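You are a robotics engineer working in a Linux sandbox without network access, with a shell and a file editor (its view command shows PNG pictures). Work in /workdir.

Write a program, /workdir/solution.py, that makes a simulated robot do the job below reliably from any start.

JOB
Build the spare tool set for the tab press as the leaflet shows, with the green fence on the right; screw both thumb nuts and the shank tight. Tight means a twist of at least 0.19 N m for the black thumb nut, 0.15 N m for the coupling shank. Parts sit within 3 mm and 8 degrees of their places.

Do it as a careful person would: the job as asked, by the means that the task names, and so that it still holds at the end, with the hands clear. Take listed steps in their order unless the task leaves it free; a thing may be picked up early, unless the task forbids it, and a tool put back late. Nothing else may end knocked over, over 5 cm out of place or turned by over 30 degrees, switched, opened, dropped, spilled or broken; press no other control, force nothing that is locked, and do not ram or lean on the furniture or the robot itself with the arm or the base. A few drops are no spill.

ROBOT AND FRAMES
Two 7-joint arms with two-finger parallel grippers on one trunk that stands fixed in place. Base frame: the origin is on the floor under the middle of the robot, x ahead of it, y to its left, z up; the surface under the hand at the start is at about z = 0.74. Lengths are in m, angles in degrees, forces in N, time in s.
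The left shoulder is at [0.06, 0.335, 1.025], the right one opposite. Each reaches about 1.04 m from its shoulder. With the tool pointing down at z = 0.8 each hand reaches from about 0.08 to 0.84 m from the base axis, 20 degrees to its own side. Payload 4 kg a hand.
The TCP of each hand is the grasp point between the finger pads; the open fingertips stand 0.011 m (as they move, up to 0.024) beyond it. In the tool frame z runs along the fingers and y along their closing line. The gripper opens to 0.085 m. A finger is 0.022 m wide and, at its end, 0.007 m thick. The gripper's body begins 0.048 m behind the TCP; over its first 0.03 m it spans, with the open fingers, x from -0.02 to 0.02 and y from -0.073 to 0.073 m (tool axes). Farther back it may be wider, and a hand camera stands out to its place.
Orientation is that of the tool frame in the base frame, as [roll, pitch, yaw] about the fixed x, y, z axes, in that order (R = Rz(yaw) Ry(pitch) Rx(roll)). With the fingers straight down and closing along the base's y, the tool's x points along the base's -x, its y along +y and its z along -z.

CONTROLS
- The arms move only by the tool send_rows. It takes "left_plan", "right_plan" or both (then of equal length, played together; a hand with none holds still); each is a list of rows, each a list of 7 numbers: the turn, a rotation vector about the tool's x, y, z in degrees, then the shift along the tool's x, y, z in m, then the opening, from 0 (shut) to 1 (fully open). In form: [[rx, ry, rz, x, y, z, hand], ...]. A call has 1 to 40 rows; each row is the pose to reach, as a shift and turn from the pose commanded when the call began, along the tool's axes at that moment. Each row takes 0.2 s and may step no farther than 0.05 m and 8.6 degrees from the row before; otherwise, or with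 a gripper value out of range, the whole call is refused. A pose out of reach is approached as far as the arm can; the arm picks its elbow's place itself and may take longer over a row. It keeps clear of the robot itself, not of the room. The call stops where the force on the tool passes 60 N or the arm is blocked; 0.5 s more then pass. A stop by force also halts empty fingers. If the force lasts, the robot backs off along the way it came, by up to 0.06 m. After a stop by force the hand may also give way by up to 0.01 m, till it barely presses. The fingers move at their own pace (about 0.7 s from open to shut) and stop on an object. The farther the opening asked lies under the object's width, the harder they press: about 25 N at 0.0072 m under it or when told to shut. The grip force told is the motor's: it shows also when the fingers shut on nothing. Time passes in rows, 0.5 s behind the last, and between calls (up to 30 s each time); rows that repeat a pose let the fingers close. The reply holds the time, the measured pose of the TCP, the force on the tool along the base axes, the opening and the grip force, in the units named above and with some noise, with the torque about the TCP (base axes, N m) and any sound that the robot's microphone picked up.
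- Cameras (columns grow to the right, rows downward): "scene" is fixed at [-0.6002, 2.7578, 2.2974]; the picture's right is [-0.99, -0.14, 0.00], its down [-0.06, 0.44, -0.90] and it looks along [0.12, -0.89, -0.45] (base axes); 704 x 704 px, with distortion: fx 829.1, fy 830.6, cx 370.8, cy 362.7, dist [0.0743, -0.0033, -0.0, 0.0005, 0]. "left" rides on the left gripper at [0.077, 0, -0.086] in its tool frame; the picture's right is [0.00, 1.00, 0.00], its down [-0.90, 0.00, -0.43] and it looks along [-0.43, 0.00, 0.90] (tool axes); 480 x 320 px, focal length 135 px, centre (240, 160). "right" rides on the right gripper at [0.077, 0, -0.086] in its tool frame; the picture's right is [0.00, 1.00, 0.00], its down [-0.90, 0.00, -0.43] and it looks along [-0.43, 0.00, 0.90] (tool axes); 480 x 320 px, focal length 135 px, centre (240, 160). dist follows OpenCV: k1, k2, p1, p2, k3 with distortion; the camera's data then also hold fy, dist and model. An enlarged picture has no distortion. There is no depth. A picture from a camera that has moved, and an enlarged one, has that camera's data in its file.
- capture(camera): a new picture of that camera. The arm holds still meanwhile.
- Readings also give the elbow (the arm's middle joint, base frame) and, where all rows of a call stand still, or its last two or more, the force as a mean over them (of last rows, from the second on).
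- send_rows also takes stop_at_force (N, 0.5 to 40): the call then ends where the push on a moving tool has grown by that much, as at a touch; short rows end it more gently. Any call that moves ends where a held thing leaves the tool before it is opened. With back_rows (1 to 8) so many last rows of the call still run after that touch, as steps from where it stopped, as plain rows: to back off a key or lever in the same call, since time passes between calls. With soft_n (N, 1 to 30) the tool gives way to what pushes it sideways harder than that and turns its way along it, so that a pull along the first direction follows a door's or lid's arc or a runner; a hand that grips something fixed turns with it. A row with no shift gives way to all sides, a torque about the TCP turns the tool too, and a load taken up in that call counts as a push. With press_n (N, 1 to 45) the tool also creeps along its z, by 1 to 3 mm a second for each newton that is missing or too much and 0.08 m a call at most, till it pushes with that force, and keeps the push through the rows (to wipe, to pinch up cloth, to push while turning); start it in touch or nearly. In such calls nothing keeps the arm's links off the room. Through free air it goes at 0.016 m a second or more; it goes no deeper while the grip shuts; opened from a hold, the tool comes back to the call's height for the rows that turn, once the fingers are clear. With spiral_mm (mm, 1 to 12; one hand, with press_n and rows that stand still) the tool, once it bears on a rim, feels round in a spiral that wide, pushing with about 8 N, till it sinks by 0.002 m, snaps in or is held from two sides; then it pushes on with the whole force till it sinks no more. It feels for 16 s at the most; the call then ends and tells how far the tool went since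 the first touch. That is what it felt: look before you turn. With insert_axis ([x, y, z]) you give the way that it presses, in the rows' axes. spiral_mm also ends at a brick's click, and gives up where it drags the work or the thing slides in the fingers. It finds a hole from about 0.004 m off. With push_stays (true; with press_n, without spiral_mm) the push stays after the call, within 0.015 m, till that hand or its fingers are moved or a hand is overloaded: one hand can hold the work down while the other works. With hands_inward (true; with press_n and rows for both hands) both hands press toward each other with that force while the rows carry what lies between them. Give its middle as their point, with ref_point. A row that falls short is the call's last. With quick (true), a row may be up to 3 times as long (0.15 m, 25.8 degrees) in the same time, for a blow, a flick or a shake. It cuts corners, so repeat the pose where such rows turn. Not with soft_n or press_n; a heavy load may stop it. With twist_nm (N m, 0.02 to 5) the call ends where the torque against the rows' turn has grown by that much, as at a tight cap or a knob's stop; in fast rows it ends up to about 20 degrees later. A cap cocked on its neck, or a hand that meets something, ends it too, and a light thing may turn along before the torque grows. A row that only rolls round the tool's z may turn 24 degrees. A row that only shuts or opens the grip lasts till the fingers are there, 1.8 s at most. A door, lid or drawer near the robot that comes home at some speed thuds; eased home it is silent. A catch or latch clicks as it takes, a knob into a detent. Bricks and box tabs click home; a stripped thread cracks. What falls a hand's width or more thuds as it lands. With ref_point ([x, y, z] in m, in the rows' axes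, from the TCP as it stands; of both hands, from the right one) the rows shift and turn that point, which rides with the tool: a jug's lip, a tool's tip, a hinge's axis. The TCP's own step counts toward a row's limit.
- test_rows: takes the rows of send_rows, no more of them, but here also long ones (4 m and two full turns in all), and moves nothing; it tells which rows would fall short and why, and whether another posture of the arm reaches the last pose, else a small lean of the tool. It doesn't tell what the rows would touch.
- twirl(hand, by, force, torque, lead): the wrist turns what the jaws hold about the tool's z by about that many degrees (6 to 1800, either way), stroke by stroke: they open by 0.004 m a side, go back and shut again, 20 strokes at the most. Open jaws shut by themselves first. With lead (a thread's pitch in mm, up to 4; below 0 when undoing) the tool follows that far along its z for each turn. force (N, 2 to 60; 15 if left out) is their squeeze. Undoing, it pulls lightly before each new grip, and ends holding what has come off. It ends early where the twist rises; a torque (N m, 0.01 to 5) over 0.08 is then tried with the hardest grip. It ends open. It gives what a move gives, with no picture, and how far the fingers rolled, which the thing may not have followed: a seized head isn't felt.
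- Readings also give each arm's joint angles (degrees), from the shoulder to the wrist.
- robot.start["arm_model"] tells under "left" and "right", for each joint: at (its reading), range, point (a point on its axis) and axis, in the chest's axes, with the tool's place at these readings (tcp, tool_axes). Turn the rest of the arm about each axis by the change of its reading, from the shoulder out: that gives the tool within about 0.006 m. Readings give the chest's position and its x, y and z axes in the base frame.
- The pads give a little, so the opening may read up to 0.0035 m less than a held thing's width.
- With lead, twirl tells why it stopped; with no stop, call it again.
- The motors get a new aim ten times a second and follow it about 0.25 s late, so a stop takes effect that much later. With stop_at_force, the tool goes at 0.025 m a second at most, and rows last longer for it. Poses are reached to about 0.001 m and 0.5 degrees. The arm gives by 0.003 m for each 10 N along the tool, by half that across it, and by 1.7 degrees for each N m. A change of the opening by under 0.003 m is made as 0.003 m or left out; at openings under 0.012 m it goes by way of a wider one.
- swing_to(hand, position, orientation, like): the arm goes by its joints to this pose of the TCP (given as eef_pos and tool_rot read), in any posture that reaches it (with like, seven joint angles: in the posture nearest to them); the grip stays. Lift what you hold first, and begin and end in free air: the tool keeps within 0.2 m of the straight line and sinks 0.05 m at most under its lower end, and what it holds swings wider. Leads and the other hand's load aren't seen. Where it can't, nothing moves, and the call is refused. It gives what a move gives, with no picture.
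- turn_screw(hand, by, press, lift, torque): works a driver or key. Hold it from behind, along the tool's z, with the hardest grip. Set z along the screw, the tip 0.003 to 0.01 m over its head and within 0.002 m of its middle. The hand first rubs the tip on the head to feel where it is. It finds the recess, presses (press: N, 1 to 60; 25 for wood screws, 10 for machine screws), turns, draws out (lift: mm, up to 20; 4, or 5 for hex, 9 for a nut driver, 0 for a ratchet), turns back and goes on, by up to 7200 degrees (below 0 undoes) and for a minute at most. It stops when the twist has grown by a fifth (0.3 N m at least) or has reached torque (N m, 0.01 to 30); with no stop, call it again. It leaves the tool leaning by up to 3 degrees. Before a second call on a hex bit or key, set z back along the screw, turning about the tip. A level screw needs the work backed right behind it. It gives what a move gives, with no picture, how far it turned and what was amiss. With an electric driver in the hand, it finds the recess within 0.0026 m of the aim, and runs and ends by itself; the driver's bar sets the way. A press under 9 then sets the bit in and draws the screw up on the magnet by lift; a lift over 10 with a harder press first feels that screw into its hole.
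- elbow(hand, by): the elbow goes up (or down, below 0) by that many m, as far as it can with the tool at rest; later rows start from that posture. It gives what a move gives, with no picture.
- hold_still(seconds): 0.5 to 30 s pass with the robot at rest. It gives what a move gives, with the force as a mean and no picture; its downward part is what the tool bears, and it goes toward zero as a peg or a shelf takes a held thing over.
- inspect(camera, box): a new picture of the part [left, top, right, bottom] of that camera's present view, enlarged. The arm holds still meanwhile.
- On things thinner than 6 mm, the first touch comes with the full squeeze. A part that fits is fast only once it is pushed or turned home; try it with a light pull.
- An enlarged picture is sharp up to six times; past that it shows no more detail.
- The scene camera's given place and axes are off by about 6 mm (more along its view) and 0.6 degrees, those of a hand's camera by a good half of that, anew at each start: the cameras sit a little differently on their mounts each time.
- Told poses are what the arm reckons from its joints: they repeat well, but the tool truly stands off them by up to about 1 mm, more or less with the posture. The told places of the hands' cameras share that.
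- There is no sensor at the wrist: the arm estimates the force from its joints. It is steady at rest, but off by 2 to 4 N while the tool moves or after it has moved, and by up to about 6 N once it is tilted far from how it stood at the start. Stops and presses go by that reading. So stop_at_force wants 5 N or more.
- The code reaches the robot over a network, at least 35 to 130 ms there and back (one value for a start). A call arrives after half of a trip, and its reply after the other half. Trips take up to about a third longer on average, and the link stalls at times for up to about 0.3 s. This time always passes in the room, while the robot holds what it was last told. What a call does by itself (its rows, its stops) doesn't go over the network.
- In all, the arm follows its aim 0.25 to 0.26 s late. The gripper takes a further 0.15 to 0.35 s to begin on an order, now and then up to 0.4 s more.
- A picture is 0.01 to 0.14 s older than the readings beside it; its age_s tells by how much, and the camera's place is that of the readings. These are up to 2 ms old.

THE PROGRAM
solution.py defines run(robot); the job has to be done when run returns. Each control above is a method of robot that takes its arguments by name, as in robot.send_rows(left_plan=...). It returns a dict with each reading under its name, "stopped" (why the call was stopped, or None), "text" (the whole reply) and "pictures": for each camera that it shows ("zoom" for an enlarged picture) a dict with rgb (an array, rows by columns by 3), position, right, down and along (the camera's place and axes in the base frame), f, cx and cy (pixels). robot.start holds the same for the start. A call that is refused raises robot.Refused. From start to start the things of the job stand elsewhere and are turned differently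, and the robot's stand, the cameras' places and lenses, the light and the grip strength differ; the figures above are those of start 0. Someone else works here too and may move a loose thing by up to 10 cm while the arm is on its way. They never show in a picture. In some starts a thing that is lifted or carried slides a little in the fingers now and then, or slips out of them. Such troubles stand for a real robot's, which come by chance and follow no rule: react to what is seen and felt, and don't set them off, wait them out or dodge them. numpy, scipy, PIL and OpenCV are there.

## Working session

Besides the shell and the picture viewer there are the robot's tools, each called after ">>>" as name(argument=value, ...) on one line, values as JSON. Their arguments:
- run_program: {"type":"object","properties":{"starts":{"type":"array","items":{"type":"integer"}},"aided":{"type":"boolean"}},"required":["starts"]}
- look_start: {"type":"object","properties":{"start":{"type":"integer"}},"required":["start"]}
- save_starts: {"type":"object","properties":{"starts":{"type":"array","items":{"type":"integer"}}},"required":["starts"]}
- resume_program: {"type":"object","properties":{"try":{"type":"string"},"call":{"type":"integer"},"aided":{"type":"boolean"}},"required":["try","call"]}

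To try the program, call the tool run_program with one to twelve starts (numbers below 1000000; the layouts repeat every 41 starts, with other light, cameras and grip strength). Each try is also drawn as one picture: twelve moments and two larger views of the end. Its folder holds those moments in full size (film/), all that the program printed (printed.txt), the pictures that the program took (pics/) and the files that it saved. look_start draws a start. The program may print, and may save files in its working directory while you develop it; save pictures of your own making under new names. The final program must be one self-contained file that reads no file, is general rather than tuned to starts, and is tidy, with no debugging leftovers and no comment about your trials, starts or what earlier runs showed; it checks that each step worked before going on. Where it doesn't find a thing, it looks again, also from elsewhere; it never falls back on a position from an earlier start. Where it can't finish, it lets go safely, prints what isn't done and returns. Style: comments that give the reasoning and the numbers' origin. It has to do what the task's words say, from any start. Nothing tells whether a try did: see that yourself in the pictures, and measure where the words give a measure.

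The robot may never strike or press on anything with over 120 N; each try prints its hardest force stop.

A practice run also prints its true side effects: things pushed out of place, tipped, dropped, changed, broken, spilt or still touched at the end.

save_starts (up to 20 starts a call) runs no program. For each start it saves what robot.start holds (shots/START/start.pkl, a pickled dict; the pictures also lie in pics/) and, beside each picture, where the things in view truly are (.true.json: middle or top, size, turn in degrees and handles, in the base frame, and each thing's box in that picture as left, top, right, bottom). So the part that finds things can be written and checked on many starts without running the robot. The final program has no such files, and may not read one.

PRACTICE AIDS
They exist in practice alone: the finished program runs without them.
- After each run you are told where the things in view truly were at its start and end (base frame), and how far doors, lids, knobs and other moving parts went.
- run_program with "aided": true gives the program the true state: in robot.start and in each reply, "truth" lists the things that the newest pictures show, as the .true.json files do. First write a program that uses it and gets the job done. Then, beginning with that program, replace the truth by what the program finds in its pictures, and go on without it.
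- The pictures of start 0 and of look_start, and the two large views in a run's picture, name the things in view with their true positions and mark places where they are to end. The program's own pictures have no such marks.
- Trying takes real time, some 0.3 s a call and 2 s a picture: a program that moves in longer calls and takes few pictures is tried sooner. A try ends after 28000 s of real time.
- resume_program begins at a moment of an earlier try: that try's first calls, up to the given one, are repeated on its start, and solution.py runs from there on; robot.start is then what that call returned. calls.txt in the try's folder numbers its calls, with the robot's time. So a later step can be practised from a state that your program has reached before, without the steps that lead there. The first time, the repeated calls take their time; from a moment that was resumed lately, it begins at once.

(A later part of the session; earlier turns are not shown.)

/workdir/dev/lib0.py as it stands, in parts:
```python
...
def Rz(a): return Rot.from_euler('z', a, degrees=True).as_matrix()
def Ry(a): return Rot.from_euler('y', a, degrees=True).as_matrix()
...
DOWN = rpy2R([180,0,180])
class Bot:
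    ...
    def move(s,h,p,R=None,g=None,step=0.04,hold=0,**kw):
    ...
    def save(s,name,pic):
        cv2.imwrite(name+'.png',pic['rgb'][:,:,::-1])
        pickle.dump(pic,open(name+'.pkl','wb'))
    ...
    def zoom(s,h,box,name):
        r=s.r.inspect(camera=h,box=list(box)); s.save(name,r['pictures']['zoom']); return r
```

View /tmp/v.png

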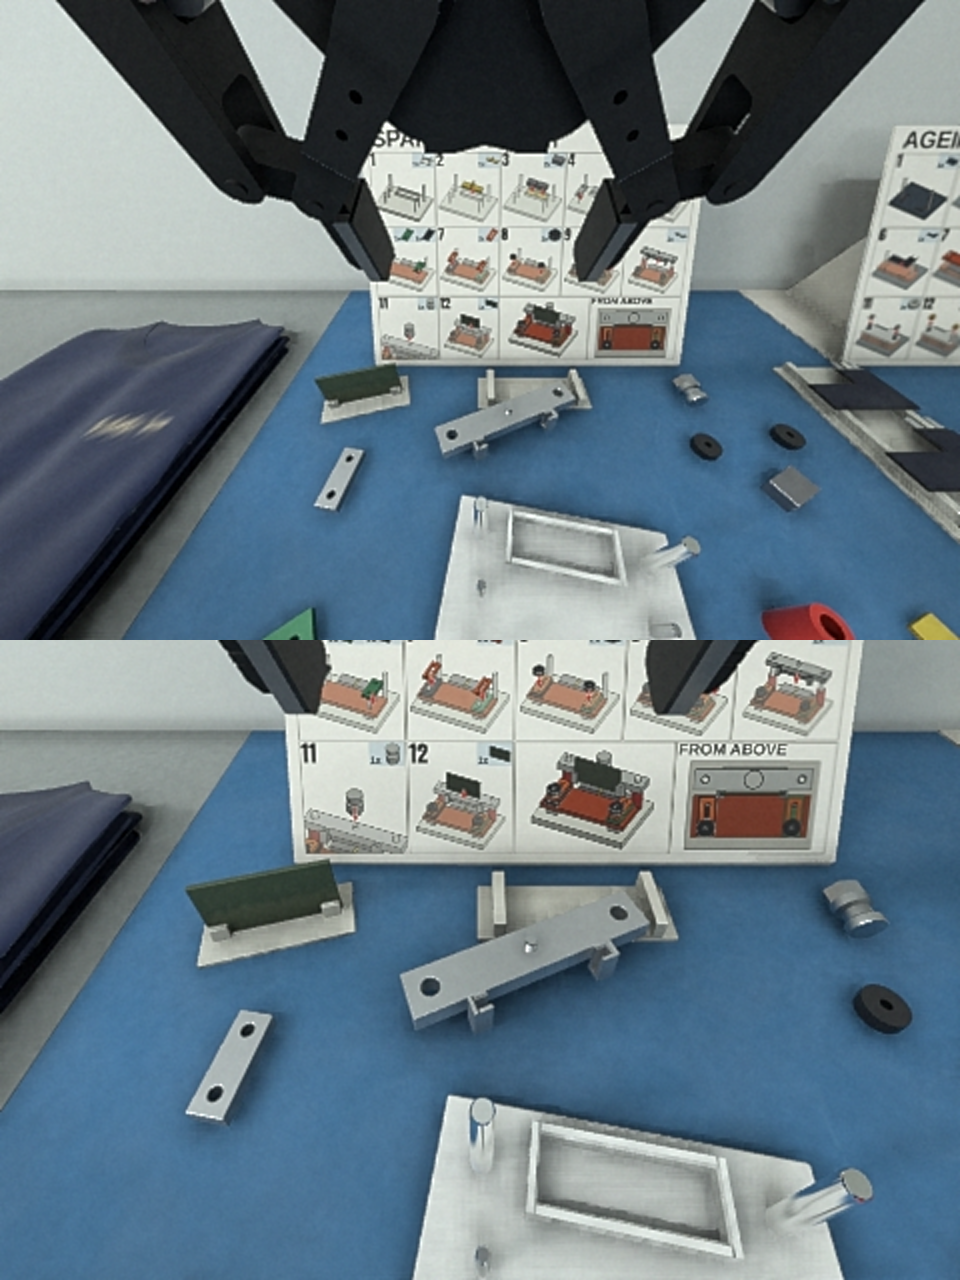

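View /workdir/runs/003_start0/leaf_s.png

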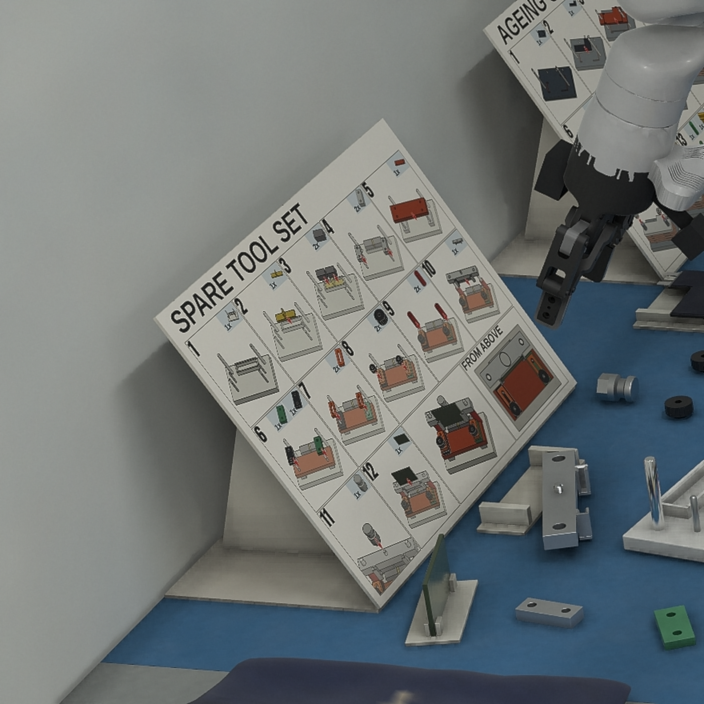

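```bash
cd /workdir; cat >> dev/lib0.py <<'E'
def ray(pic,u,v):
    return pic['along']+pic['right']*(u-pic['cx'])/pic['f']+pic['down']*(v-pic['cy'])/pic['f']
def onz(pic,u,v,z):
    d=ray(pic,u,v); return pic['position']+d*(z-pic['position'][2])/d[2]
def proj(pic,P):
    d=np.asarray(P,float)-pic['position']; w=d@pic['along']
    return np.stack([pic['cx']+pic['f']*(d@pic['right'])/w, pic['cy']+pic['f']*(d@pic['down'])/w],-1)
E
cd dev; python3 -c "
from lib0 import *
p=pickle.load(open('../runs/003_start0/leaf_a.pkl','rb'))
def f(x,y): return 479-x/2,319-y/2
print(onz(p,*f(375,366),0.742),onz(p,*f(683,366),0.742))
for xy in [(370,126),(703,126)]:
    d=ray(p,*f(*xy)); 
    for t in np.arange(0.3,0.5,0.02): print(xy,p['position']+d*t)
"
```

```text
[0.79358816 0.25816499 0.742     ] [ 0.79122482 -0.15911873  0.742     ]
(370, 126) [0.92173587 0.23810173 0.99770937]
(370, 126) [0.94625826 0.24596185 0.99581666]
(370, 126) [0.97078065 0.25382197 0.99392395]
(370, 126) [0.99530305 0.26168208 0.99203124]
(370, 126) [1.01982544 0.2695422  0.99013854]
(370, 126) [1.04434783 0.27740231 0.98824583]
(370, 126) [1.06887022 0.28526243 0.98635312]
(370, 126) [1.09339261 0.29312254 0.98446041]
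(370, 126) [1.117915   0.30098266 0.9825677 ]
(370, 126) [1.14243739 0.30884278 0.98067499]
(703, 126) [ 0.91951423 -0.13217254  0.99785748]
(703, 126) [ 0.94388851 -0.14899738  0.99597464]
(703, 126) [ 0.96826279 -0.16582221  0.99409181]
(703, 126) [ 0.99263707 -0.18264705  0.99220898]
(703, 126) [ 1.01701135 -0.19947189  0.99032614]
(703, 126) [ 1.04138563 -0.21629672  0.98844331]
(703, 126) [ 1.06575992 -0.23312156  0.98656047]
(703, 126) [ 1.0901342  -0.2499464   0.98467764]
(703, 126) [ 1.11450848 -0.26677123  0.9827948 ]
(703, 126) [ 1.13888276 -0.28359607  0.98091197]
```

```bash
cd /workdir; cat dev/lib0.py > solution.py; cat >> solution.py <<'E'
def run(robot):
    b=Bot(robot)
    b.move('right',[0.35,-0.4,1.08])
    R=Ry(-50)@DOWN
    A=np.array([0.7925,0.258,0.742]); ey=np.array([0,-1,0.]); eu=np.array([0.53,0,0.848]); n=np.array([-0.848,0,0.53])
    k=0
    for ry in (0.21,0.125,0.045):
        for cx in (0.045,0.127,0.21,0.292,0.375):
            c=A+ey*cx+eu*ry
            cam=c+n*(0.15 if ry>0.1 else 0.16)
            R=Ry(-52)@DOWN
            b.move('left',cam-R@np.array([0.077,0,-0.086]),R,hold=1)
            pic=robot.capture(camera='left')['pictures']['left'] if k==0 else None
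            if k==0: b.save('full',pic); p0=pic; off=pic['position']-cam; uv=proj(pic,c)
            b.zoom('left',[uv[0]-66,uv[1]-44,uv[0]+66,uv[1]+44],'p%02d'%k); k+=1
E
```

```text
(no output)
```

>>> run_program(starts=[0])

```text
start 0: the program ran to its end; ended at 34 s after 32 calls; force stops 0; side effects: none; picture: runs/004_start0/film.png
truly, at the start (base frame, m): tool base middle [0.566, 0.064, 0.782], turned -100.0 degrees; anvil insulator middle [0.528, -0.203, 0.75], turned -164.0 degrees; bakelite bed middle [0.398, -0.024, 0.745], turned -81.0 degrees; steel anvil middle [0.646, -0.169, 0.748], turned 113.0 degrees; riser bar middle [0.43, 0.116, 0.745], turned 31.0 degrees; end stop middle [0.4, 0.207, 0.744], turned -99.0 degrees; slotted clamp middle [0.382, 0.113, 0.743], turned 0.0 degrees; setting sleeve middle [0.559, -0.09, 0.762], turned -134.0 degrees; steel anvil middle [0.481, -0.116, 0.748], turned -92.0 degrees; riser bar middle [0.657, 0.255, 0.745], turned 81.0 degrees; side fence middle [0.546, 0.261, 0.744], turned -150.0 degrees; slotted clamp middle [0.457, 0.297, 0.743], turned -109.0 degrees; setting sleeve middle [0.424, -0.148, 0.762], turned -57.0 degrees; ram plate middle [0.709, 0.088, 0.758], turned -67.0 degrees; smoked guard middle [0.749, 0.26, 0.769], turned -75.0 degrees; black thumb nut middle [0.696, -0.209, 0.747], turned 86.0 degrees
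truly, at the end (base frame, m): tool base middle [0.566, 0.064, 0.782], turned -100.0 degrees; anvil insulator middle [0.528, -0.203, 0.75], turned -164.0 degrees; bakelite bed middle [0.398, -0.024, 0.745], turned -81.0 degrees; steel anvil middle [0.646, -0.169, 0.748], turned 113.0 degrees; riser bar middle [0.43, 0.116, 0.745], turned 31.0 degrees; end stop middle [0.4, 0.207, 0.744], turned -99.0 degrees; slotted clamp middle [0.382, 0.113, 0.743], turned 0.0 degrees; setting sleeve middle [0.559, -0.09, 0.762], turned -134.0 degrees; steel anvil middle [0.481, -0.116, 0.748], turned -92.0 degrees; riser bar middle [0.657, 0.255, 0.745], turned 81.0 degrees; side fence middle [0.546, 0.261, 0.744], turned -150.0 degrees; slotted clamp middle [0.457, 0.297, 0.743], turned -109.0 degrees; setting sleeve middle [0.424, -0.148, 0.762], turned -57.0 degrees; ram plate middle [0.709, 0.088, 0.758], turned -67.0 degrees; smoked guard middle [0.749, 0.26, 0.769], turned -75.0 degrees; black thumb nut middle [0.696, -0.209, 0.747], turned 86.0 degrees
```

```bash
cd /workdir/runs/004_start0; python3 -c "
import cv2,numpy as np
a=[cv2.imread('p%02d.png'%k)[::-1,::-1] for k in range(15)]
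cv2.imwrite('/tmp/v.png',np.vstack([np.hstack(a[i*3:i*3+3]) for i in range(5)]))"
```

```text
(no output)
```

View /tmp/v.png

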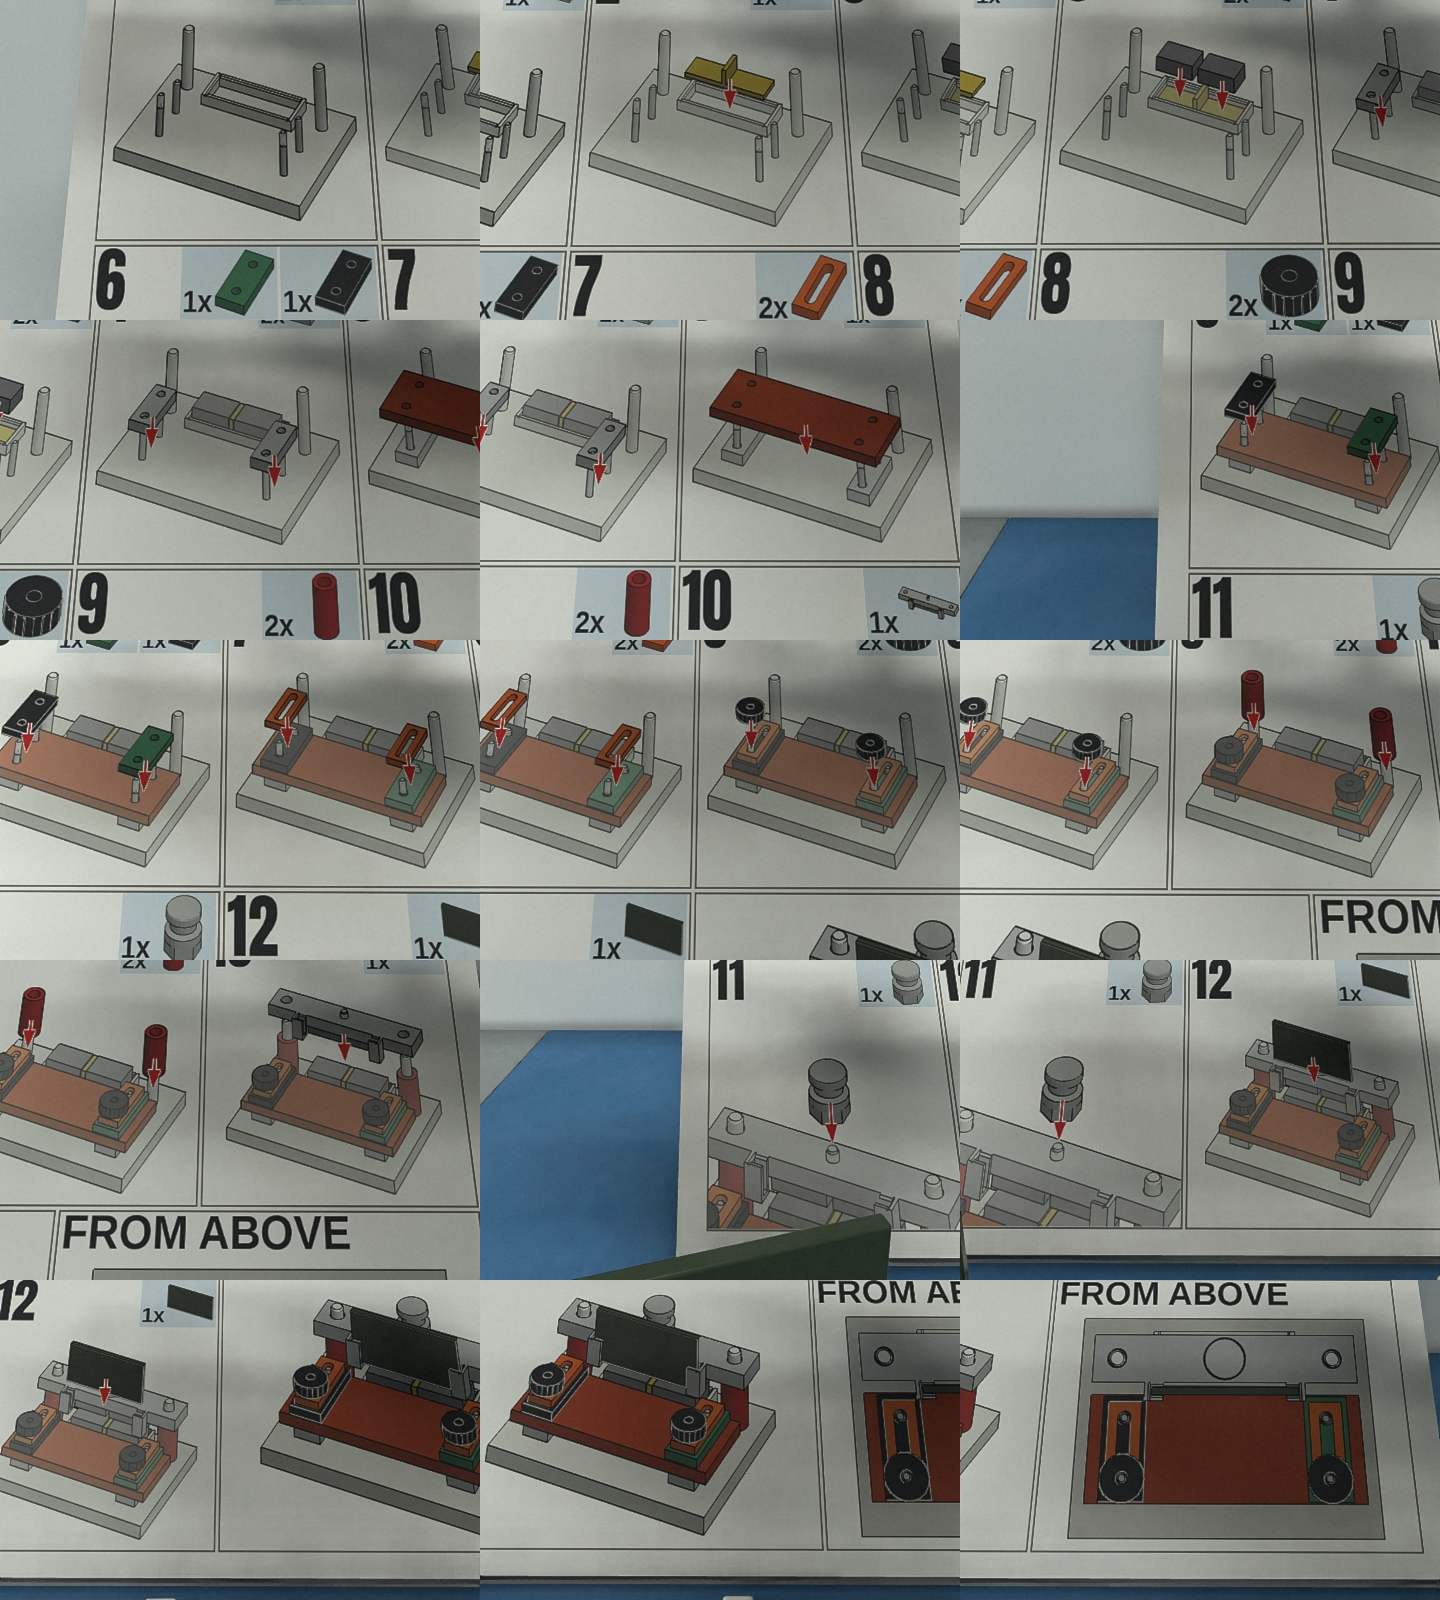

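```bash
cd /workdir
python3 -c "
import cv2,numpy as np,pickle
a=[]
for s in range(20):
    p=pickle.load(open(f'shots/{s}/start.pkl','rb'))
    a.append(cv2.resize(p['pictures']['left']['rgb'][30:240,60:400][::-1,::-1,::-1],None,fx=1.1,fy=1.1))
    print(s,p['left_eef_pos'],p['right_eef_pos'],p['pictures']['left']['f'],p['pictures']['right']['f'],p['chest position'],p['left_joint angles'],p['right_joint angles'])
cv2.imwrite('/tmp/v.png',np.vstack([np.hstack(a[i*4:i*4+4]) for i in range(5)]))"
```

```text
0 [0.4422, 0.1254, 1.0414] [0.425, -0.1767, 1.0828] 134.9 134.9 [0.0001, 0.0, 1.0248] [5.0, 21.0, -33.1, 85.1, 11.5, 77.3, 141.1] [-17.9, 19.5, -56.9, 85.3, 16.3, 84.0, 140.8]
1 [0.4455, 0.1121, 1.0508] [0.4686, -0.366, 1.0786] 134.9 134.9 [0.0001, -0.0001, 1.0248] [7.4, 22.0, -32.5, 81.9, 11.8, 79.6, 139.9] [38.9, 19.8, 62.8, 86.1, -17.6, 84.9, -156.0]
2 [0.4984, 0.2169, 1.0482] [0.4344, -0.1518, 1.0891] 134.9 134.9 [0.0002, 0.0001, 1.0249] [-7.8, 23.7, -33.9, 80.3, 13.2, 80.0, 153.7] [-4.7, 18.6, -42.5, 81.3, 12.5, 84.8, 142.6]
3 [0.5002, 0.2131, 1.0252] [0.4439, -0.1205, 1.0691] 134.9 134.9 [-0.0, -0.0, 1.0247] [-15.8, 28.6, -49.0, 82.9, 21.7, 78.2, 145.9] [5.6, 20.8, -33.7, 80.3, 11.5, 82.3, 140.9]
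4 [0.4535, 0.0768, 1.0361] [0.5149, -0.3578, 1.0261] 134.9 134.9 [-0.0002, -0.0002, 1.0248] [19.3, 24.0, -20.6, 79.4, 8.4, 78.0, 140.0] [30.3, 26.5, 52.7, 85.2, -21.2, 78.7, -156.3]
5 [0.4453, 0.1132, 1.0737] [0.4639, -0.2837, 1.0795] 134.9 134.9 [-0.0002, -0.0, 1.0249] [14.1, 19.8, -22.3, 78.8, 7.5, 82.9, 144.1] [-40.6, 31.5, -79.2, 83.7, 30.8, 89.7, 143.0]
6 [0.4906, 0.2339, 1.039] [0.4518, -0.0854, 1.0378] 134.9 134.9 [0.0, -0.0001, 1.0248] [-27.9, 34.2, -69.9, 83.5, 32.0, 84.3, 138.2] [13.4, 24.3, -28.4, 80.2, 11.5, 78.3, 138.0]
7 [0.4907, 0.2336, 0.9828] [0.5134, -0.1787, 1.047] 134.9 134.9 [-0.0001, -0.0, 1.0249] [-7.8, 24.3, -29.5, 91.3, 12.6, 67.8, 155.8] [-8.2, 30.0, -45.5, 75.2, 21.1, 83.1, 144.2]
8 [0.5066, 0.2757, 1.0033] [0.5204, -0.1563, 1.0223] 134.9 134.9 [0.0001, 0.0001, 1.0248] [-28.8, 32.5, -58.4, 86.6, 28.1, 76.6, 147.7] [-1.4, 30.9, -37.6, 75.8, 18.6, 79.4, 144.4]
9 [0.5006, 0.2115, 1.0508] [0.4325, -0.154, 1.0505] 134.9 134.9 [-0.0001, -0.0001, 1.0249] [-18.7, 30.3, -56.7, 78.9, 25.1, 83.9, 143.0] [-4.5, 19.1, -41.0, 87.6, 12.6, 78.0, 142.5]
10 [0.4521, 0.0882, 1.0875] [0.4894, -0.2368, 1.0679] 134.9 134.9 [-0.0, 0.0002, 1.0248] [17.8, 22.0, -21.5, 73.0, 8.0, 86.4, 141.5] [-26.3, 30.0, -64.7, 79.6, 27.0, 86.8, 143.4]
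11 [0.4855, 0.2442, 1.065] [0.4553, -0.0631, 1.0151] 134.9 134.9 [0.0003, 0.0, 1.0247] [-3.7, 18.7, -21.1, 81.8, 6.5, 80.8, 162.4] [20.2, 26.1, -21.6, 80.5, 9.7, 75.2, 137.7]
12 [0.4544, 0.073, 1.0421] [0.4108, -0.2059, 1.0969] 134.9 134.9 [-0.0, 0.0001, 1.0248] [22.3, 23.8, -16.5, 78.0, 6.8, 79.1, 141.1] [-32.3, 20.9, -73.0, 86.7, 19.9, 87.1, 139.4]
13 [0.4719, 0.2677, 1.0657] [0.4227, -0.1815, 1.0924] 134.9 134.9 [-0.0003, -0.0001, 1.0248] [138.4, -45.1, 81.4, 87.1, 45.0, 98.2, 127.5] [-13.3, 16.0, -47.4, 84.6, 11.8, 84.4, 145.8]
14 [0.4563, 0.2954, 1.0819] [0.4393, -0.1363, 1.0446] 134.9 134.9 [-0.0002, -0.0, 1.0249] [-37.9, 21.6, -61.9, 85.0, 19.0, 84.7, 156.0] [0.4, 20.6, -37.8, 86.1, 12.8, 77.6, 140.9]
15 [0.418, 0.1919, 1.0734] [0.4951, -0.2246, 1.0176] 134.9 134.9 [-0.0001, 0.0, 1.0247] [-5.7, 12.8, -33.6, 89.2, 7.1, 80.2, 151.5] [-24.4, 33.7, -64.1, 85.2, 30.5, 80.1, 138.9]
16 [0.4464, 0.1105, 1.0645] [0.4821, -0.2515, 1.0419] 134.9 134.9 [0.0001, 0.0001, 1.025] [13.0, 20.4, -24.2, 79.9, 8.3, 81.3, 143.0] [-32.1, 33.2, -71.8, 85.3, 31.6, 84.0, 139.9]
17 [0.4318, 0.1598, 1.0903] [0.4041, -0.2188, 1.0886] 134.9 134.9 [-0.0001, -0.0001, 1.0248] [-10.1, 19.3, -49.2, 81.9, 14.5, 85.3, 141.3] [-36.3, 19.0, -73.3, 89.9, 18.4, 84.7, 142.3]
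18 [0.4866, 0.2419, 1.0105] [0.5165, -0.1669, 0.9945] 134.9 134.9 [-0.0001, 0.0001, 1.0249] [-16.6, 24.6, -41.6, 88.7, 16.8, 73.2, 152.7] [-6.8, 33.1, -44.8, 80.8, 23.4, 75.7, 140.8]
19 [0.4744, 0.2664, 1.0427] [0.4403, -0.1324, 1.1091] 134.9 134.9 [-0.0, -0.0001, 1.0249] [-21.9, 21.0, -43.5, 87.4, 14.7, 77.4, 157.1] [5.5, 18.6, -32.0, 75.4, 9.8, 88.7, 143.6]
```

View /tmp/v.png

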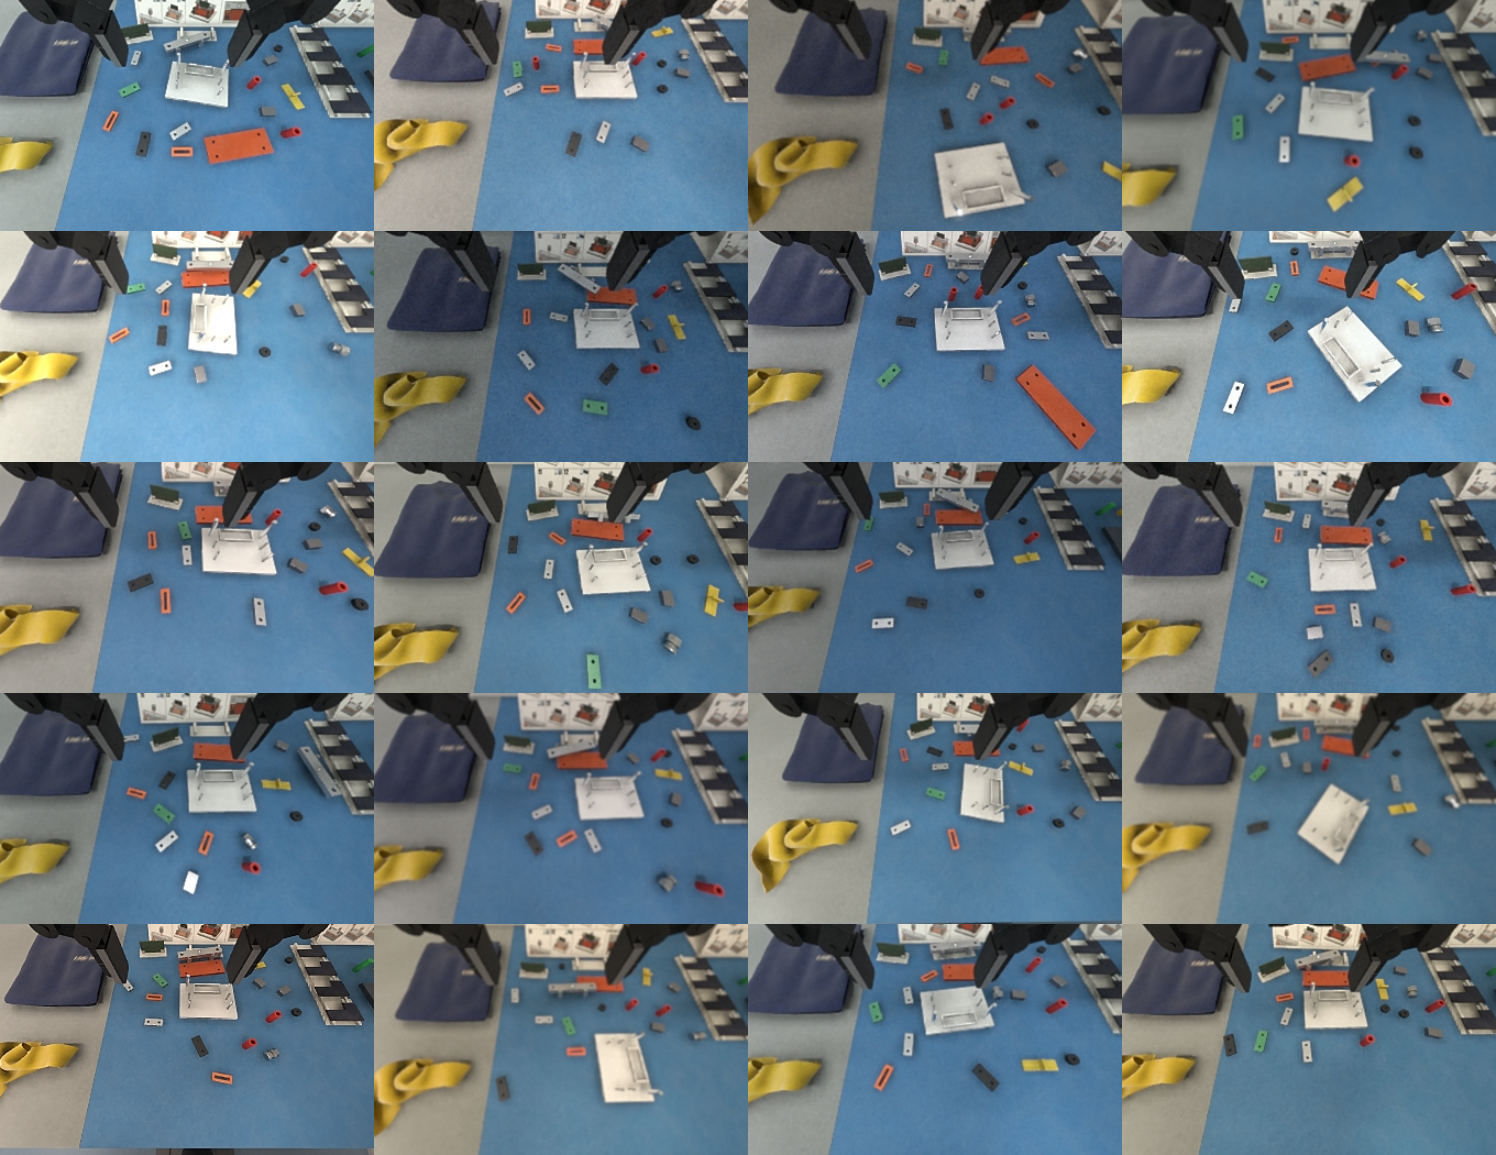

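```bash
cd /workdir; cat >> dev/lib0.py <<'E'
def Rdown(psi): return Rz(psi)@DOWN
CAMP=np.array([0.077,0,-0.086]); CAMR=np.array([[0,1,0],[-0.903,0,-0.43],[-0.43,0,0.903]])
def nominal_pic(p,R):
    A=CAMR@R.T
    return dict(position=p+R@CAMP,right=A[0],down=A[1],along=A[2],f=134.9,cx=240.,cy=160.)
def zoom_at(b,h,P,half,name):
    pic=nominal_pic(b.p[h],b.R[h]); uv=proj(pic,P); d=(np.array(P)-pic['position'])@pic['along']
    hh=max(half*134.9/d,80/3); hw=hh*1.5
    r=b.r.inspect(camera=h,box=[float(max(0,uv[0]-hw)),float(max(0,uv[1]-hh)),float(min(480,uv[0]+hw)),float(min(320,uv[1]+hh))])
    z=r['pictures']['zoom']; z['tcp']=np.array(r[h+'_eef_pos']); z['rot']=np.array(r[h+'_tool_rot']); z['q']=r[h+'_joint angles']; z['hand']=h
    pickle.dump(z,open(name+'.pkl','wb')); return z
def turn_to(b,h,p,psi,psi0,**kw):
    n=max(1,int(np.ceil(abs(psi-psi0)/120))); p0=b.p[h].copy()
    for k in range(1,n+1): b.move(h,p0+(np.array(p)-p0)*k/n,Rdown(psi0+(psi-psi0)*k/n),hold=2 if k==n else 0,**kw)
E
cat dev/lib0.py > solution.py; cat >> solution.py <<'E'
def run(robot):
    b=Bot(robot); h='left'
    b.move('right',[0.3,-0.5,1.08])
    c=np.array([0.566,0.064,0.755]); ex=Rz(-100)@[1,0,0]; ey=Rz(-100)@[0,1,0]
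    parts=dict(ins=[0.528,-0.203,0.75],bed=[0.398,-0.024,0.745],anv=[0.481,-0.116,0.748],ris=[0.43,0.116,0.745],stop=[0.4,0.207,0.744],clamp=[0.382,0.113,0.743],slv=[0.559,-0.09,0.762],fence=[0.546,0.261,0.744],ram=[0.709,0.088,0.758],guard=[0.749,0.26,0.765])
    half=dict(bed=0.075,ram=0.07,guard=0.05,ins=0.04)
    psi0=0
    for psi in (-10,80,170,260):
        turn_to(b,h,[c[0],c[1],0.87],psi,psi0); psi0=psi
        zoom_at(b,h,c,0.1,f'base_{psi}_all')
        for i,(x,y) in enumerate([(-0.06,0.025),(0.06,0.025),(-0.06,-0.03),(0.06,-0.03),(0,0.03)]):
            zoom_at(b,h,c+ex*x+ey*y+[0,0,0.02],0.045,f'base_{psi}_{i}')
        for k,P in parts.items():
            P=np.array(P); Q=P.copy(); Q[0]=min(Q[0],0.72); Q[2]=0.85
            if k=='ins': Q[1]+=0.03
            turn_to(b,h,Q,psi,psi0)
            zoom_at(b,h,P,half.get(k,0.033),f'{k}_{psi}')
            print(k,psi,np.round(b.last['left_eef_pos']-Q,4),b.last['left_tool_rot'],b.last['left_joint angles'])
E
```

```text
(no output)
```

>>> run_program(starts=[0], aided=true)

```text
start 0: the program crashed; ended at 7 s after 3 calls; force stops 0; side effects: none; picture: runs/005_start0/film.png
truly, at the start (base frame, m): tool base middle [0.566, 0.064, 0.782], turned -100.0 degrees; anvil insulator middle [0.528, -0.203, 0.75], turned -164.0 degrees; bakelite bed middle [0.398, -0.024, 0.745], turned -81.0 degrees; steel anvil middle [0.646, -0.169, 0.748], turned 113.0 degrees; riser bar middle [0.43, 0.116, 0.745], turned 31.0 degrees; end stop middle [0.4, 0.207, 0.744], turned -99.0 degrees; slotted clamp middle [0.382, 0.113, 0.743], turned 0.0 degrees; setting sleeve middle [0.559, -0.09, 0.762], turned -134.0 degrees; steel anvil middle [0.481, -0.116, 0.748], turned -92.0 degrees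; riser bar middle [0.657, 0.255, 0.745], turned 81.0 degrees; side fence middle [0.546, 0.261, 0.744], turned -150.0 degrees; slotted clamp middle [0.457, 0.297, 0.743], turned -109.0 degrees; setting sleeve middle [0.424, -0.148, 0.762], turned -57.0 degrees; ram plate middle [0.709, 0.088, 0.758], turned -67.0 degrees; smoked guard middle [0.749, 0.26, 0.769], turned -75.0 degrees; black thumb nut middle [0.696, -0.209, 0.747], turned 86.0 degrees
truly, at the end (base frame, m): tool base middle [0.566, 0.064, 0.782], turned -100.0 degrees; anvil insulator middle [0.528, -0.203, 0.75], turned -164.0 degrees; bakelite bed middle [0.398, -0.024, 0.745], turned -81.0 degrees; steel anvil middle [0.646, -0.169, 0.748], turned 113.0 degrees; riser bar middle [0.43, 0.116, 0.745], turned 31.0 degrees; end stop middle [0.4, 0.207, 0.744], turned -99.0 degrees; slotted clamp middle [0.382, 0.113, 0.743], turned 0.0 degrees; setting sleeve middle [0.559, -0.09, 0.762], turned -134.0 degrees; steel anvil middle [0.481, -0.116, 0.748], turned -92.0 degrees; riser bar middle [0.657, 0.255, 0.745], turned 81.0 degrees; side fence middle [0.546, 0.261, 0.744], turned -150.0 degrees; slotted clamp middle [0.457, 0.297, 0.743], turned -109.0 degrees; setting sleeve middle [0.424, -0.148, 0.762], turned -57.0 degrees; ram plate middle [0.709, 0.088, 0.758], turned -67.0 degrees; smoked guard middle [0.749, 0.26, 0.769], turned -75.0 degrees; black thumb nut middle [0.696, -0.209, 0.747], turned 86.0 degrees
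Traceback (most recent call last):
  File "solution.py", line 66, in run
    zoom_at(b,h,c,0.1,f'base_{psi}_all')
    ~~~~~~~^^^^^^^^^^^^^^^^^^^^^^^^^^^^^
  File "solution.py", line 52, in zoom_at
    z=r['pictures']['zoom']; z['tcp']=np.array(r[h+'_eef_pos']); z['rot']=np.array(r[h+'_tool_rot']); z['q']=r[h+'_joint angles']; z['hand']=h
                                               ~^^^^^^^^^^^^^^
KeyError: 'left_eef_pos'
```

```bash
cd /workdir; sed -i "s/z\['tcp'\]=np.array(r\[h+'_eef_pos'\]); z\['rot'\]=np.array(r\[h+'_tool_rot'\]); z\['q'\]=r\[h+'_joint angles'\]/r=b.last; z['tcp']=np.array(r[h+'_eef_pos']); z['rot']=np.array(r[h+'_tool_rot']); z['q']=r[h+'_joint angles']/" dev/lib0.py solution.py
```

```text
(no output)
```

>>> run_program(starts=[0], aided=true)

```text
start 0: the program ran to its end; ended at 109 s after 109 calls; force stops 0; side effects: none; picture: runs/006_start0/film.png
truly, at the start (base frame, m): tool base middle [0.566, 0.064, 0.782], turned -100.0 degrees; anvil insulator middle [0.528, -0.203, 0.75], turned -164.0 degrees; bakelite bed middle [0.398, -0.024, 0.745], turned -81.0 degrees; steel anvil middle [0.646, -0.169, 0.748], turned 113.0 degrees; riser bar middle [0.43, 0.116, 0.745], turned 31.0 degrees; end stop middle [0.4, 0.207, 0.744], turned -99.0 degrees; slotted clamp middle [0.382, 0.113, 0.743], turned 0.0 degrees; setting sleeve middle [0.559, -0.09, 0.762], turned -134.0 degrees; steel anvil middle [0.481, -0.116, 0.748], turned -92.0 degrees; riser bar middle [0.657, 0.255, 0.745], turned 81.0 degrees; side fence middle [0.546, 0.261, 0.744], turned -150.0 degrees; slotted clamp middle [0.457, 0.297, 0.743], turned -109.0 degrees; setting sleeve middle [0.424, -0.148, 0.762], turned -57.0 degrees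; ram plate middle [0.709, 0.088, 0.758], turned -67.0 degrees; smoked guard middle [0.749, 0.26, 0.769], turned -75.0 degrees; black thumb nut middle [0.696, -0.209, 0.747], turned 86.0 degrees
truly, at the end (base frame, m): tool base middle [0.566, 0.064, 0.782], turned -100.0 degrees; anvil insulator middle [0.528, -0.203, 0.75], turned -164.0 degrees; bakelite bed middle [0.398, -0.024, 0.745], turned -81.0 degrees; steel anvil middle [0.646, -0.169, 0.748], turned 113.0 degrees; riser bar middle [0.43, 0.116, 0.745], turned 31.0 degrees; end stop middle [0.4, 0.207, 0.744], turned -99.0 degrees; slotted clamp middle [0.382, 0.113, 0.743], turned 0.0 degrees; setting sleeve middle [0.559, -0.09, 0.762], turned -134.0 degrees; steel anvil middle [0.481, -0.116, 0.748], turned -92.0 degrees; riser bar middle [0.657, 0.255, 0.745], turned 81.0 degrees; side fence middle [0.546, 0.261, 0.744], turned -150.0 degrees; slotted clamp middle [0.457, 0.297, 0.743], turned -109.0 degrees; setting sleeve middle [0.424, -0.148, 0.762], turned -57.0 degrees; ram plate middle [0.709, 0.088, 0.758], turned -67.0 degrees; smoked guard middle [0.749, 0.26, 0.769], turned -75.0 degrees; black thumb nut middle [0.696, -0.209, 0.747], turned 86.0 degrees
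10.5, 118.5, 7.2, 37.6, 73.1]
clamp 80 [-0.0001 -0.0003 -0.0002] [180.0, 0.1, -100.1] [25.8, 27.2, -11.0, 113.5, 7.9, 40.0, 58.5]
slv 80 [-0.0007  0.     -0.0006] [180.0, 0.1, -100.1] [36.9, 57.3, -8.5, 50.7, 7.6, 72.5, 56.3]
fence 80 [-0.0003  0.0001  0.0005] [-179.9, 0.0, -100.1] [1.1, 37.2, -10.7, 93.5, 8.5, 50.0, 84.9]
ram 80 [-0.0001  0.0002 -0.0002] [180.0, 0.1, -100.1] [18.1, 65.3, -9.2, 32.9, 8.5, 82.2, 77.0]
guard 80 [ 0.      0.0002 -0.0002] [-179.9, 0.0, -100.1] [2.4, 59.5, -10.4, 46.1, 9.3, 75.0, 90.0]
ins 170 [-0.0002 -0.0003 -0.0001] [179.9, 0.1, -10.0] [49.8, 63.7, 10.8, 36.0, -10.0, 81.0, -33.4]
bed 170 [-0.0003  0.0002  0.0004] [179.9, 0.1, -10.0] [53.8, 36.5, 12.1, 94.3, -9.5, 50.2, -28.0]
anv 170 [ 0.0003  0.     -0.0005] [179.9, 0.2, -10.0] [51.9, 51.2, 11.8, 63.6, -10.2, 66.2, -30.3]
ris 170 [0.     0.0003 0.0003] [179.9, 0.1, -9.9] [38.4, 30.4, 12.3, 106.8, -9.1, 43.9, -11.2]
stop 170 [-0.0002 -0.0001 -0.0002] [179.9, 0.1, -10.0] [28.9, 24.0, 12.3, 119.0, -8.3, 37.8, -1.2]
clamp 170 [-0.0001 -0.0003  0.0001] [179.9, 0.1, -10.0] [42.1, 26.5, 11.4, 114.1, -8.0, 40.2, -15.8]
slv 170 [-0.0003  0.0004 -0.0004] [179.9, 0.2, -10.0] [43.9, 57.0, 10.8, 50.9, -9.6, 72.9, -25.2]
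fence 170 [ 0.0002 -0.0002  0.0002] [179.9, 0.1, -10.0] [14.5, 36.7, 10.4, 93.7, -8.1, 50.4, 9.0]
ram 170 [ 0.0006 -0.0002 -0.0006] [179.9, 0.1, -10.0] [22.9, 65.1, 10.4, 32.8, -9.7, 82.7, -7.2]
guard 170 [ 0.0003 -0.0001 -0.0003] [179.9, 0.1, -10.0] [9.9, 59.1, 11.6, 46.2, -10.4, 75.5, 8.8]
ins 260 [-0.0007  0.     -0.0009] [179.9, -0.1, 80.1] [55.2, 64.6, 30.4, 37.1, -27.3, 82.5, -117.5]
bed 260 [-0.0004  0.     -0.0002] [179.8, -0.1, 80.1] [67.0, 39.2, 33.1, 95.0, -25.3, 53.3, -104.6]
anv 260 [-0.0003 -0.0004 -0.0003] [179.9, -0.1, 80.1] [60.9, 53.3, 31.8, 64.4, -26.7, 69.1, -110.5]
ris 260 [ 0.0001 -0.0002  0.    ] [179.8, -0.1, 80.1] [53.5, 33.0, 34.1, 107.5, -24.6, 46.8, -86.7]
stop 260 [-0.0003 -0.001   0.    ] [179.8, 0.0, 80.1] [45.8, 26.3, 34.8, 119.8, -22.9, 40.3, -76.2]
clamp 260 [-0.0001 -0.0005 -0.0001] [179.8, -0.1, 80.1] [58.7, 29.0, 34.1, 114.9, -23.3, 42.8, -90.6]
slv 260 [-0.0008  0.0001 -0.0005] [179.9, -0.1, 80.1] [51.6, 58.5, 31.1, 51.9, -27.0, 75.2, -106.9]
fence 260 [0.0002 0.0003 0.0001] [179.8, 0.0, 80.1] [27.7, 39.0, 31.6, 94.7, -24.3, 53.1, -67.2]
ram 260 [-0.0003 -0.0006 -0.0007] [179.9, -0.1, 80.1] [27.9, 65.8, 29.9, 34.1, -27.2, 83.9, -91.6]
guard 260 [ 0.      0.0001 -0.0001] [179.9, 0.1, 80.0] [16.3, 60.4, 30.6, 47.3, -27.0, 77.5, -73.7]
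```

```bash
cd /workdir; cat > dev/mont.py <<'E'
import sys,pickle,cv2,numpy as np,glob
def mont(ims,nc,out='/tmp/v.png',sc=1.0):
    H=max(i.shape[0] for i in ims);W=max(i.shape[1] for i in ims)
    ims=[np.pad(i,((0,H-i.shape[0]),(0,W-i.shape[1]),(0,0))) for i in ims]
    while len(ims)%nc: ims.append(np.zeros_like(ims[0]))
    m=np.vstack([np.hstack(ims[i:i+nc]) for i in range(0,len(ims),nc)])
    if sc!=1: m=cv2.resize(m,None,fx=sc,fy=sc,interpolation=cv2.INTER_AREA if sc<1 else cv2.INTER_CUBIC)
    cv2.imwrite(out,m)
def load(f):
    if f.endswith('.pkl'): return np.ascontiguousarray(pickle.load(open(f,'rb'))['rgb'][:,:,::-1])
    return cv2.imread(f)
if __name__=='__main__':
    nc=int(sys.argv[1]); sc=float(sys.argv[2]); ims=[]
    for f in sys.argv[3:]:
        im=load(f); cv2.putText(im,f.split('/')[-1][:-4],(3,14),0,0.5,(0,255,255),1); ims.append(im)
    mont(ims,nc,sc=sc)
E
cd runs/006_start0; python3 ../../dev/mont.py 3 1 base_-10_*.pkl base_170_*.pkl
```

```text
(no output)
```

View /tmp/v.png

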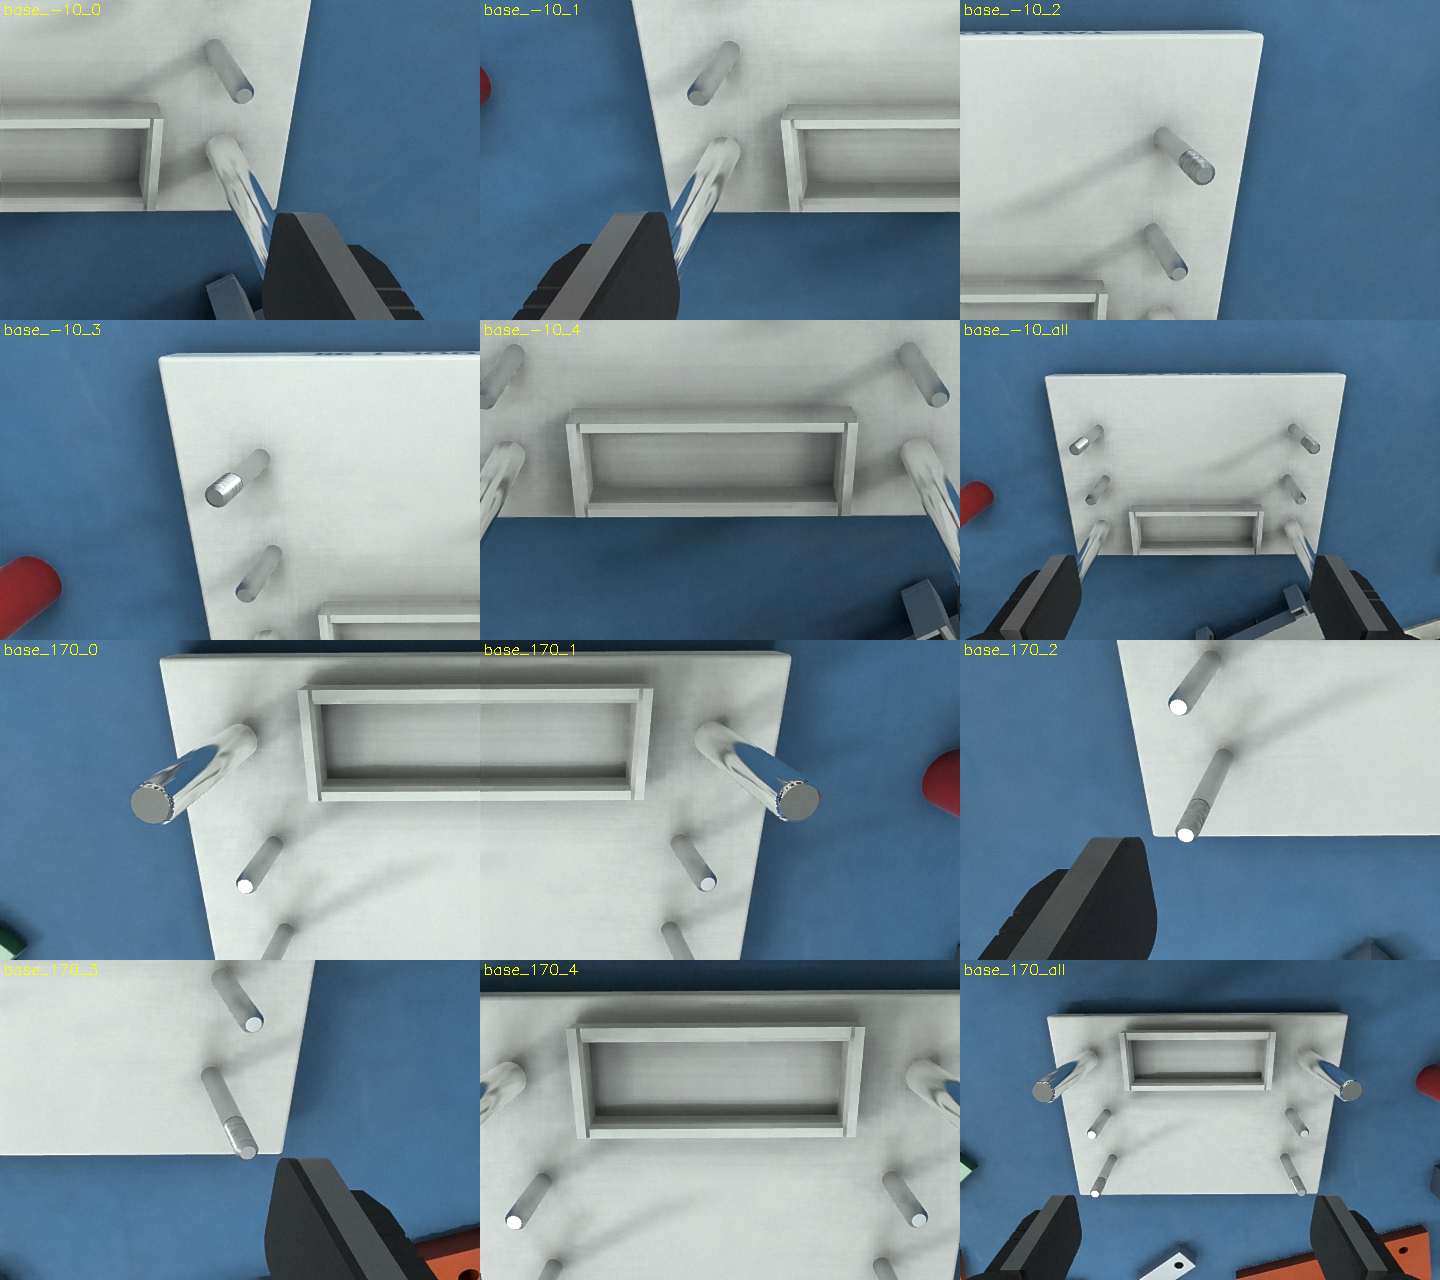

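```bash
cd /workdir/runs/006_start0; python3 ../../dev/mont.py 4 0.8 ram_*.pkl guard_*.pkl ins_*.pkl anv_-10.pkl anv_80.pkl ris_-10.pkl ris_80.pkl bed_-10.pkl stop_-10.pkl clamp_-10.pkl slv_-10.pkl
```

```text
(no output)
```

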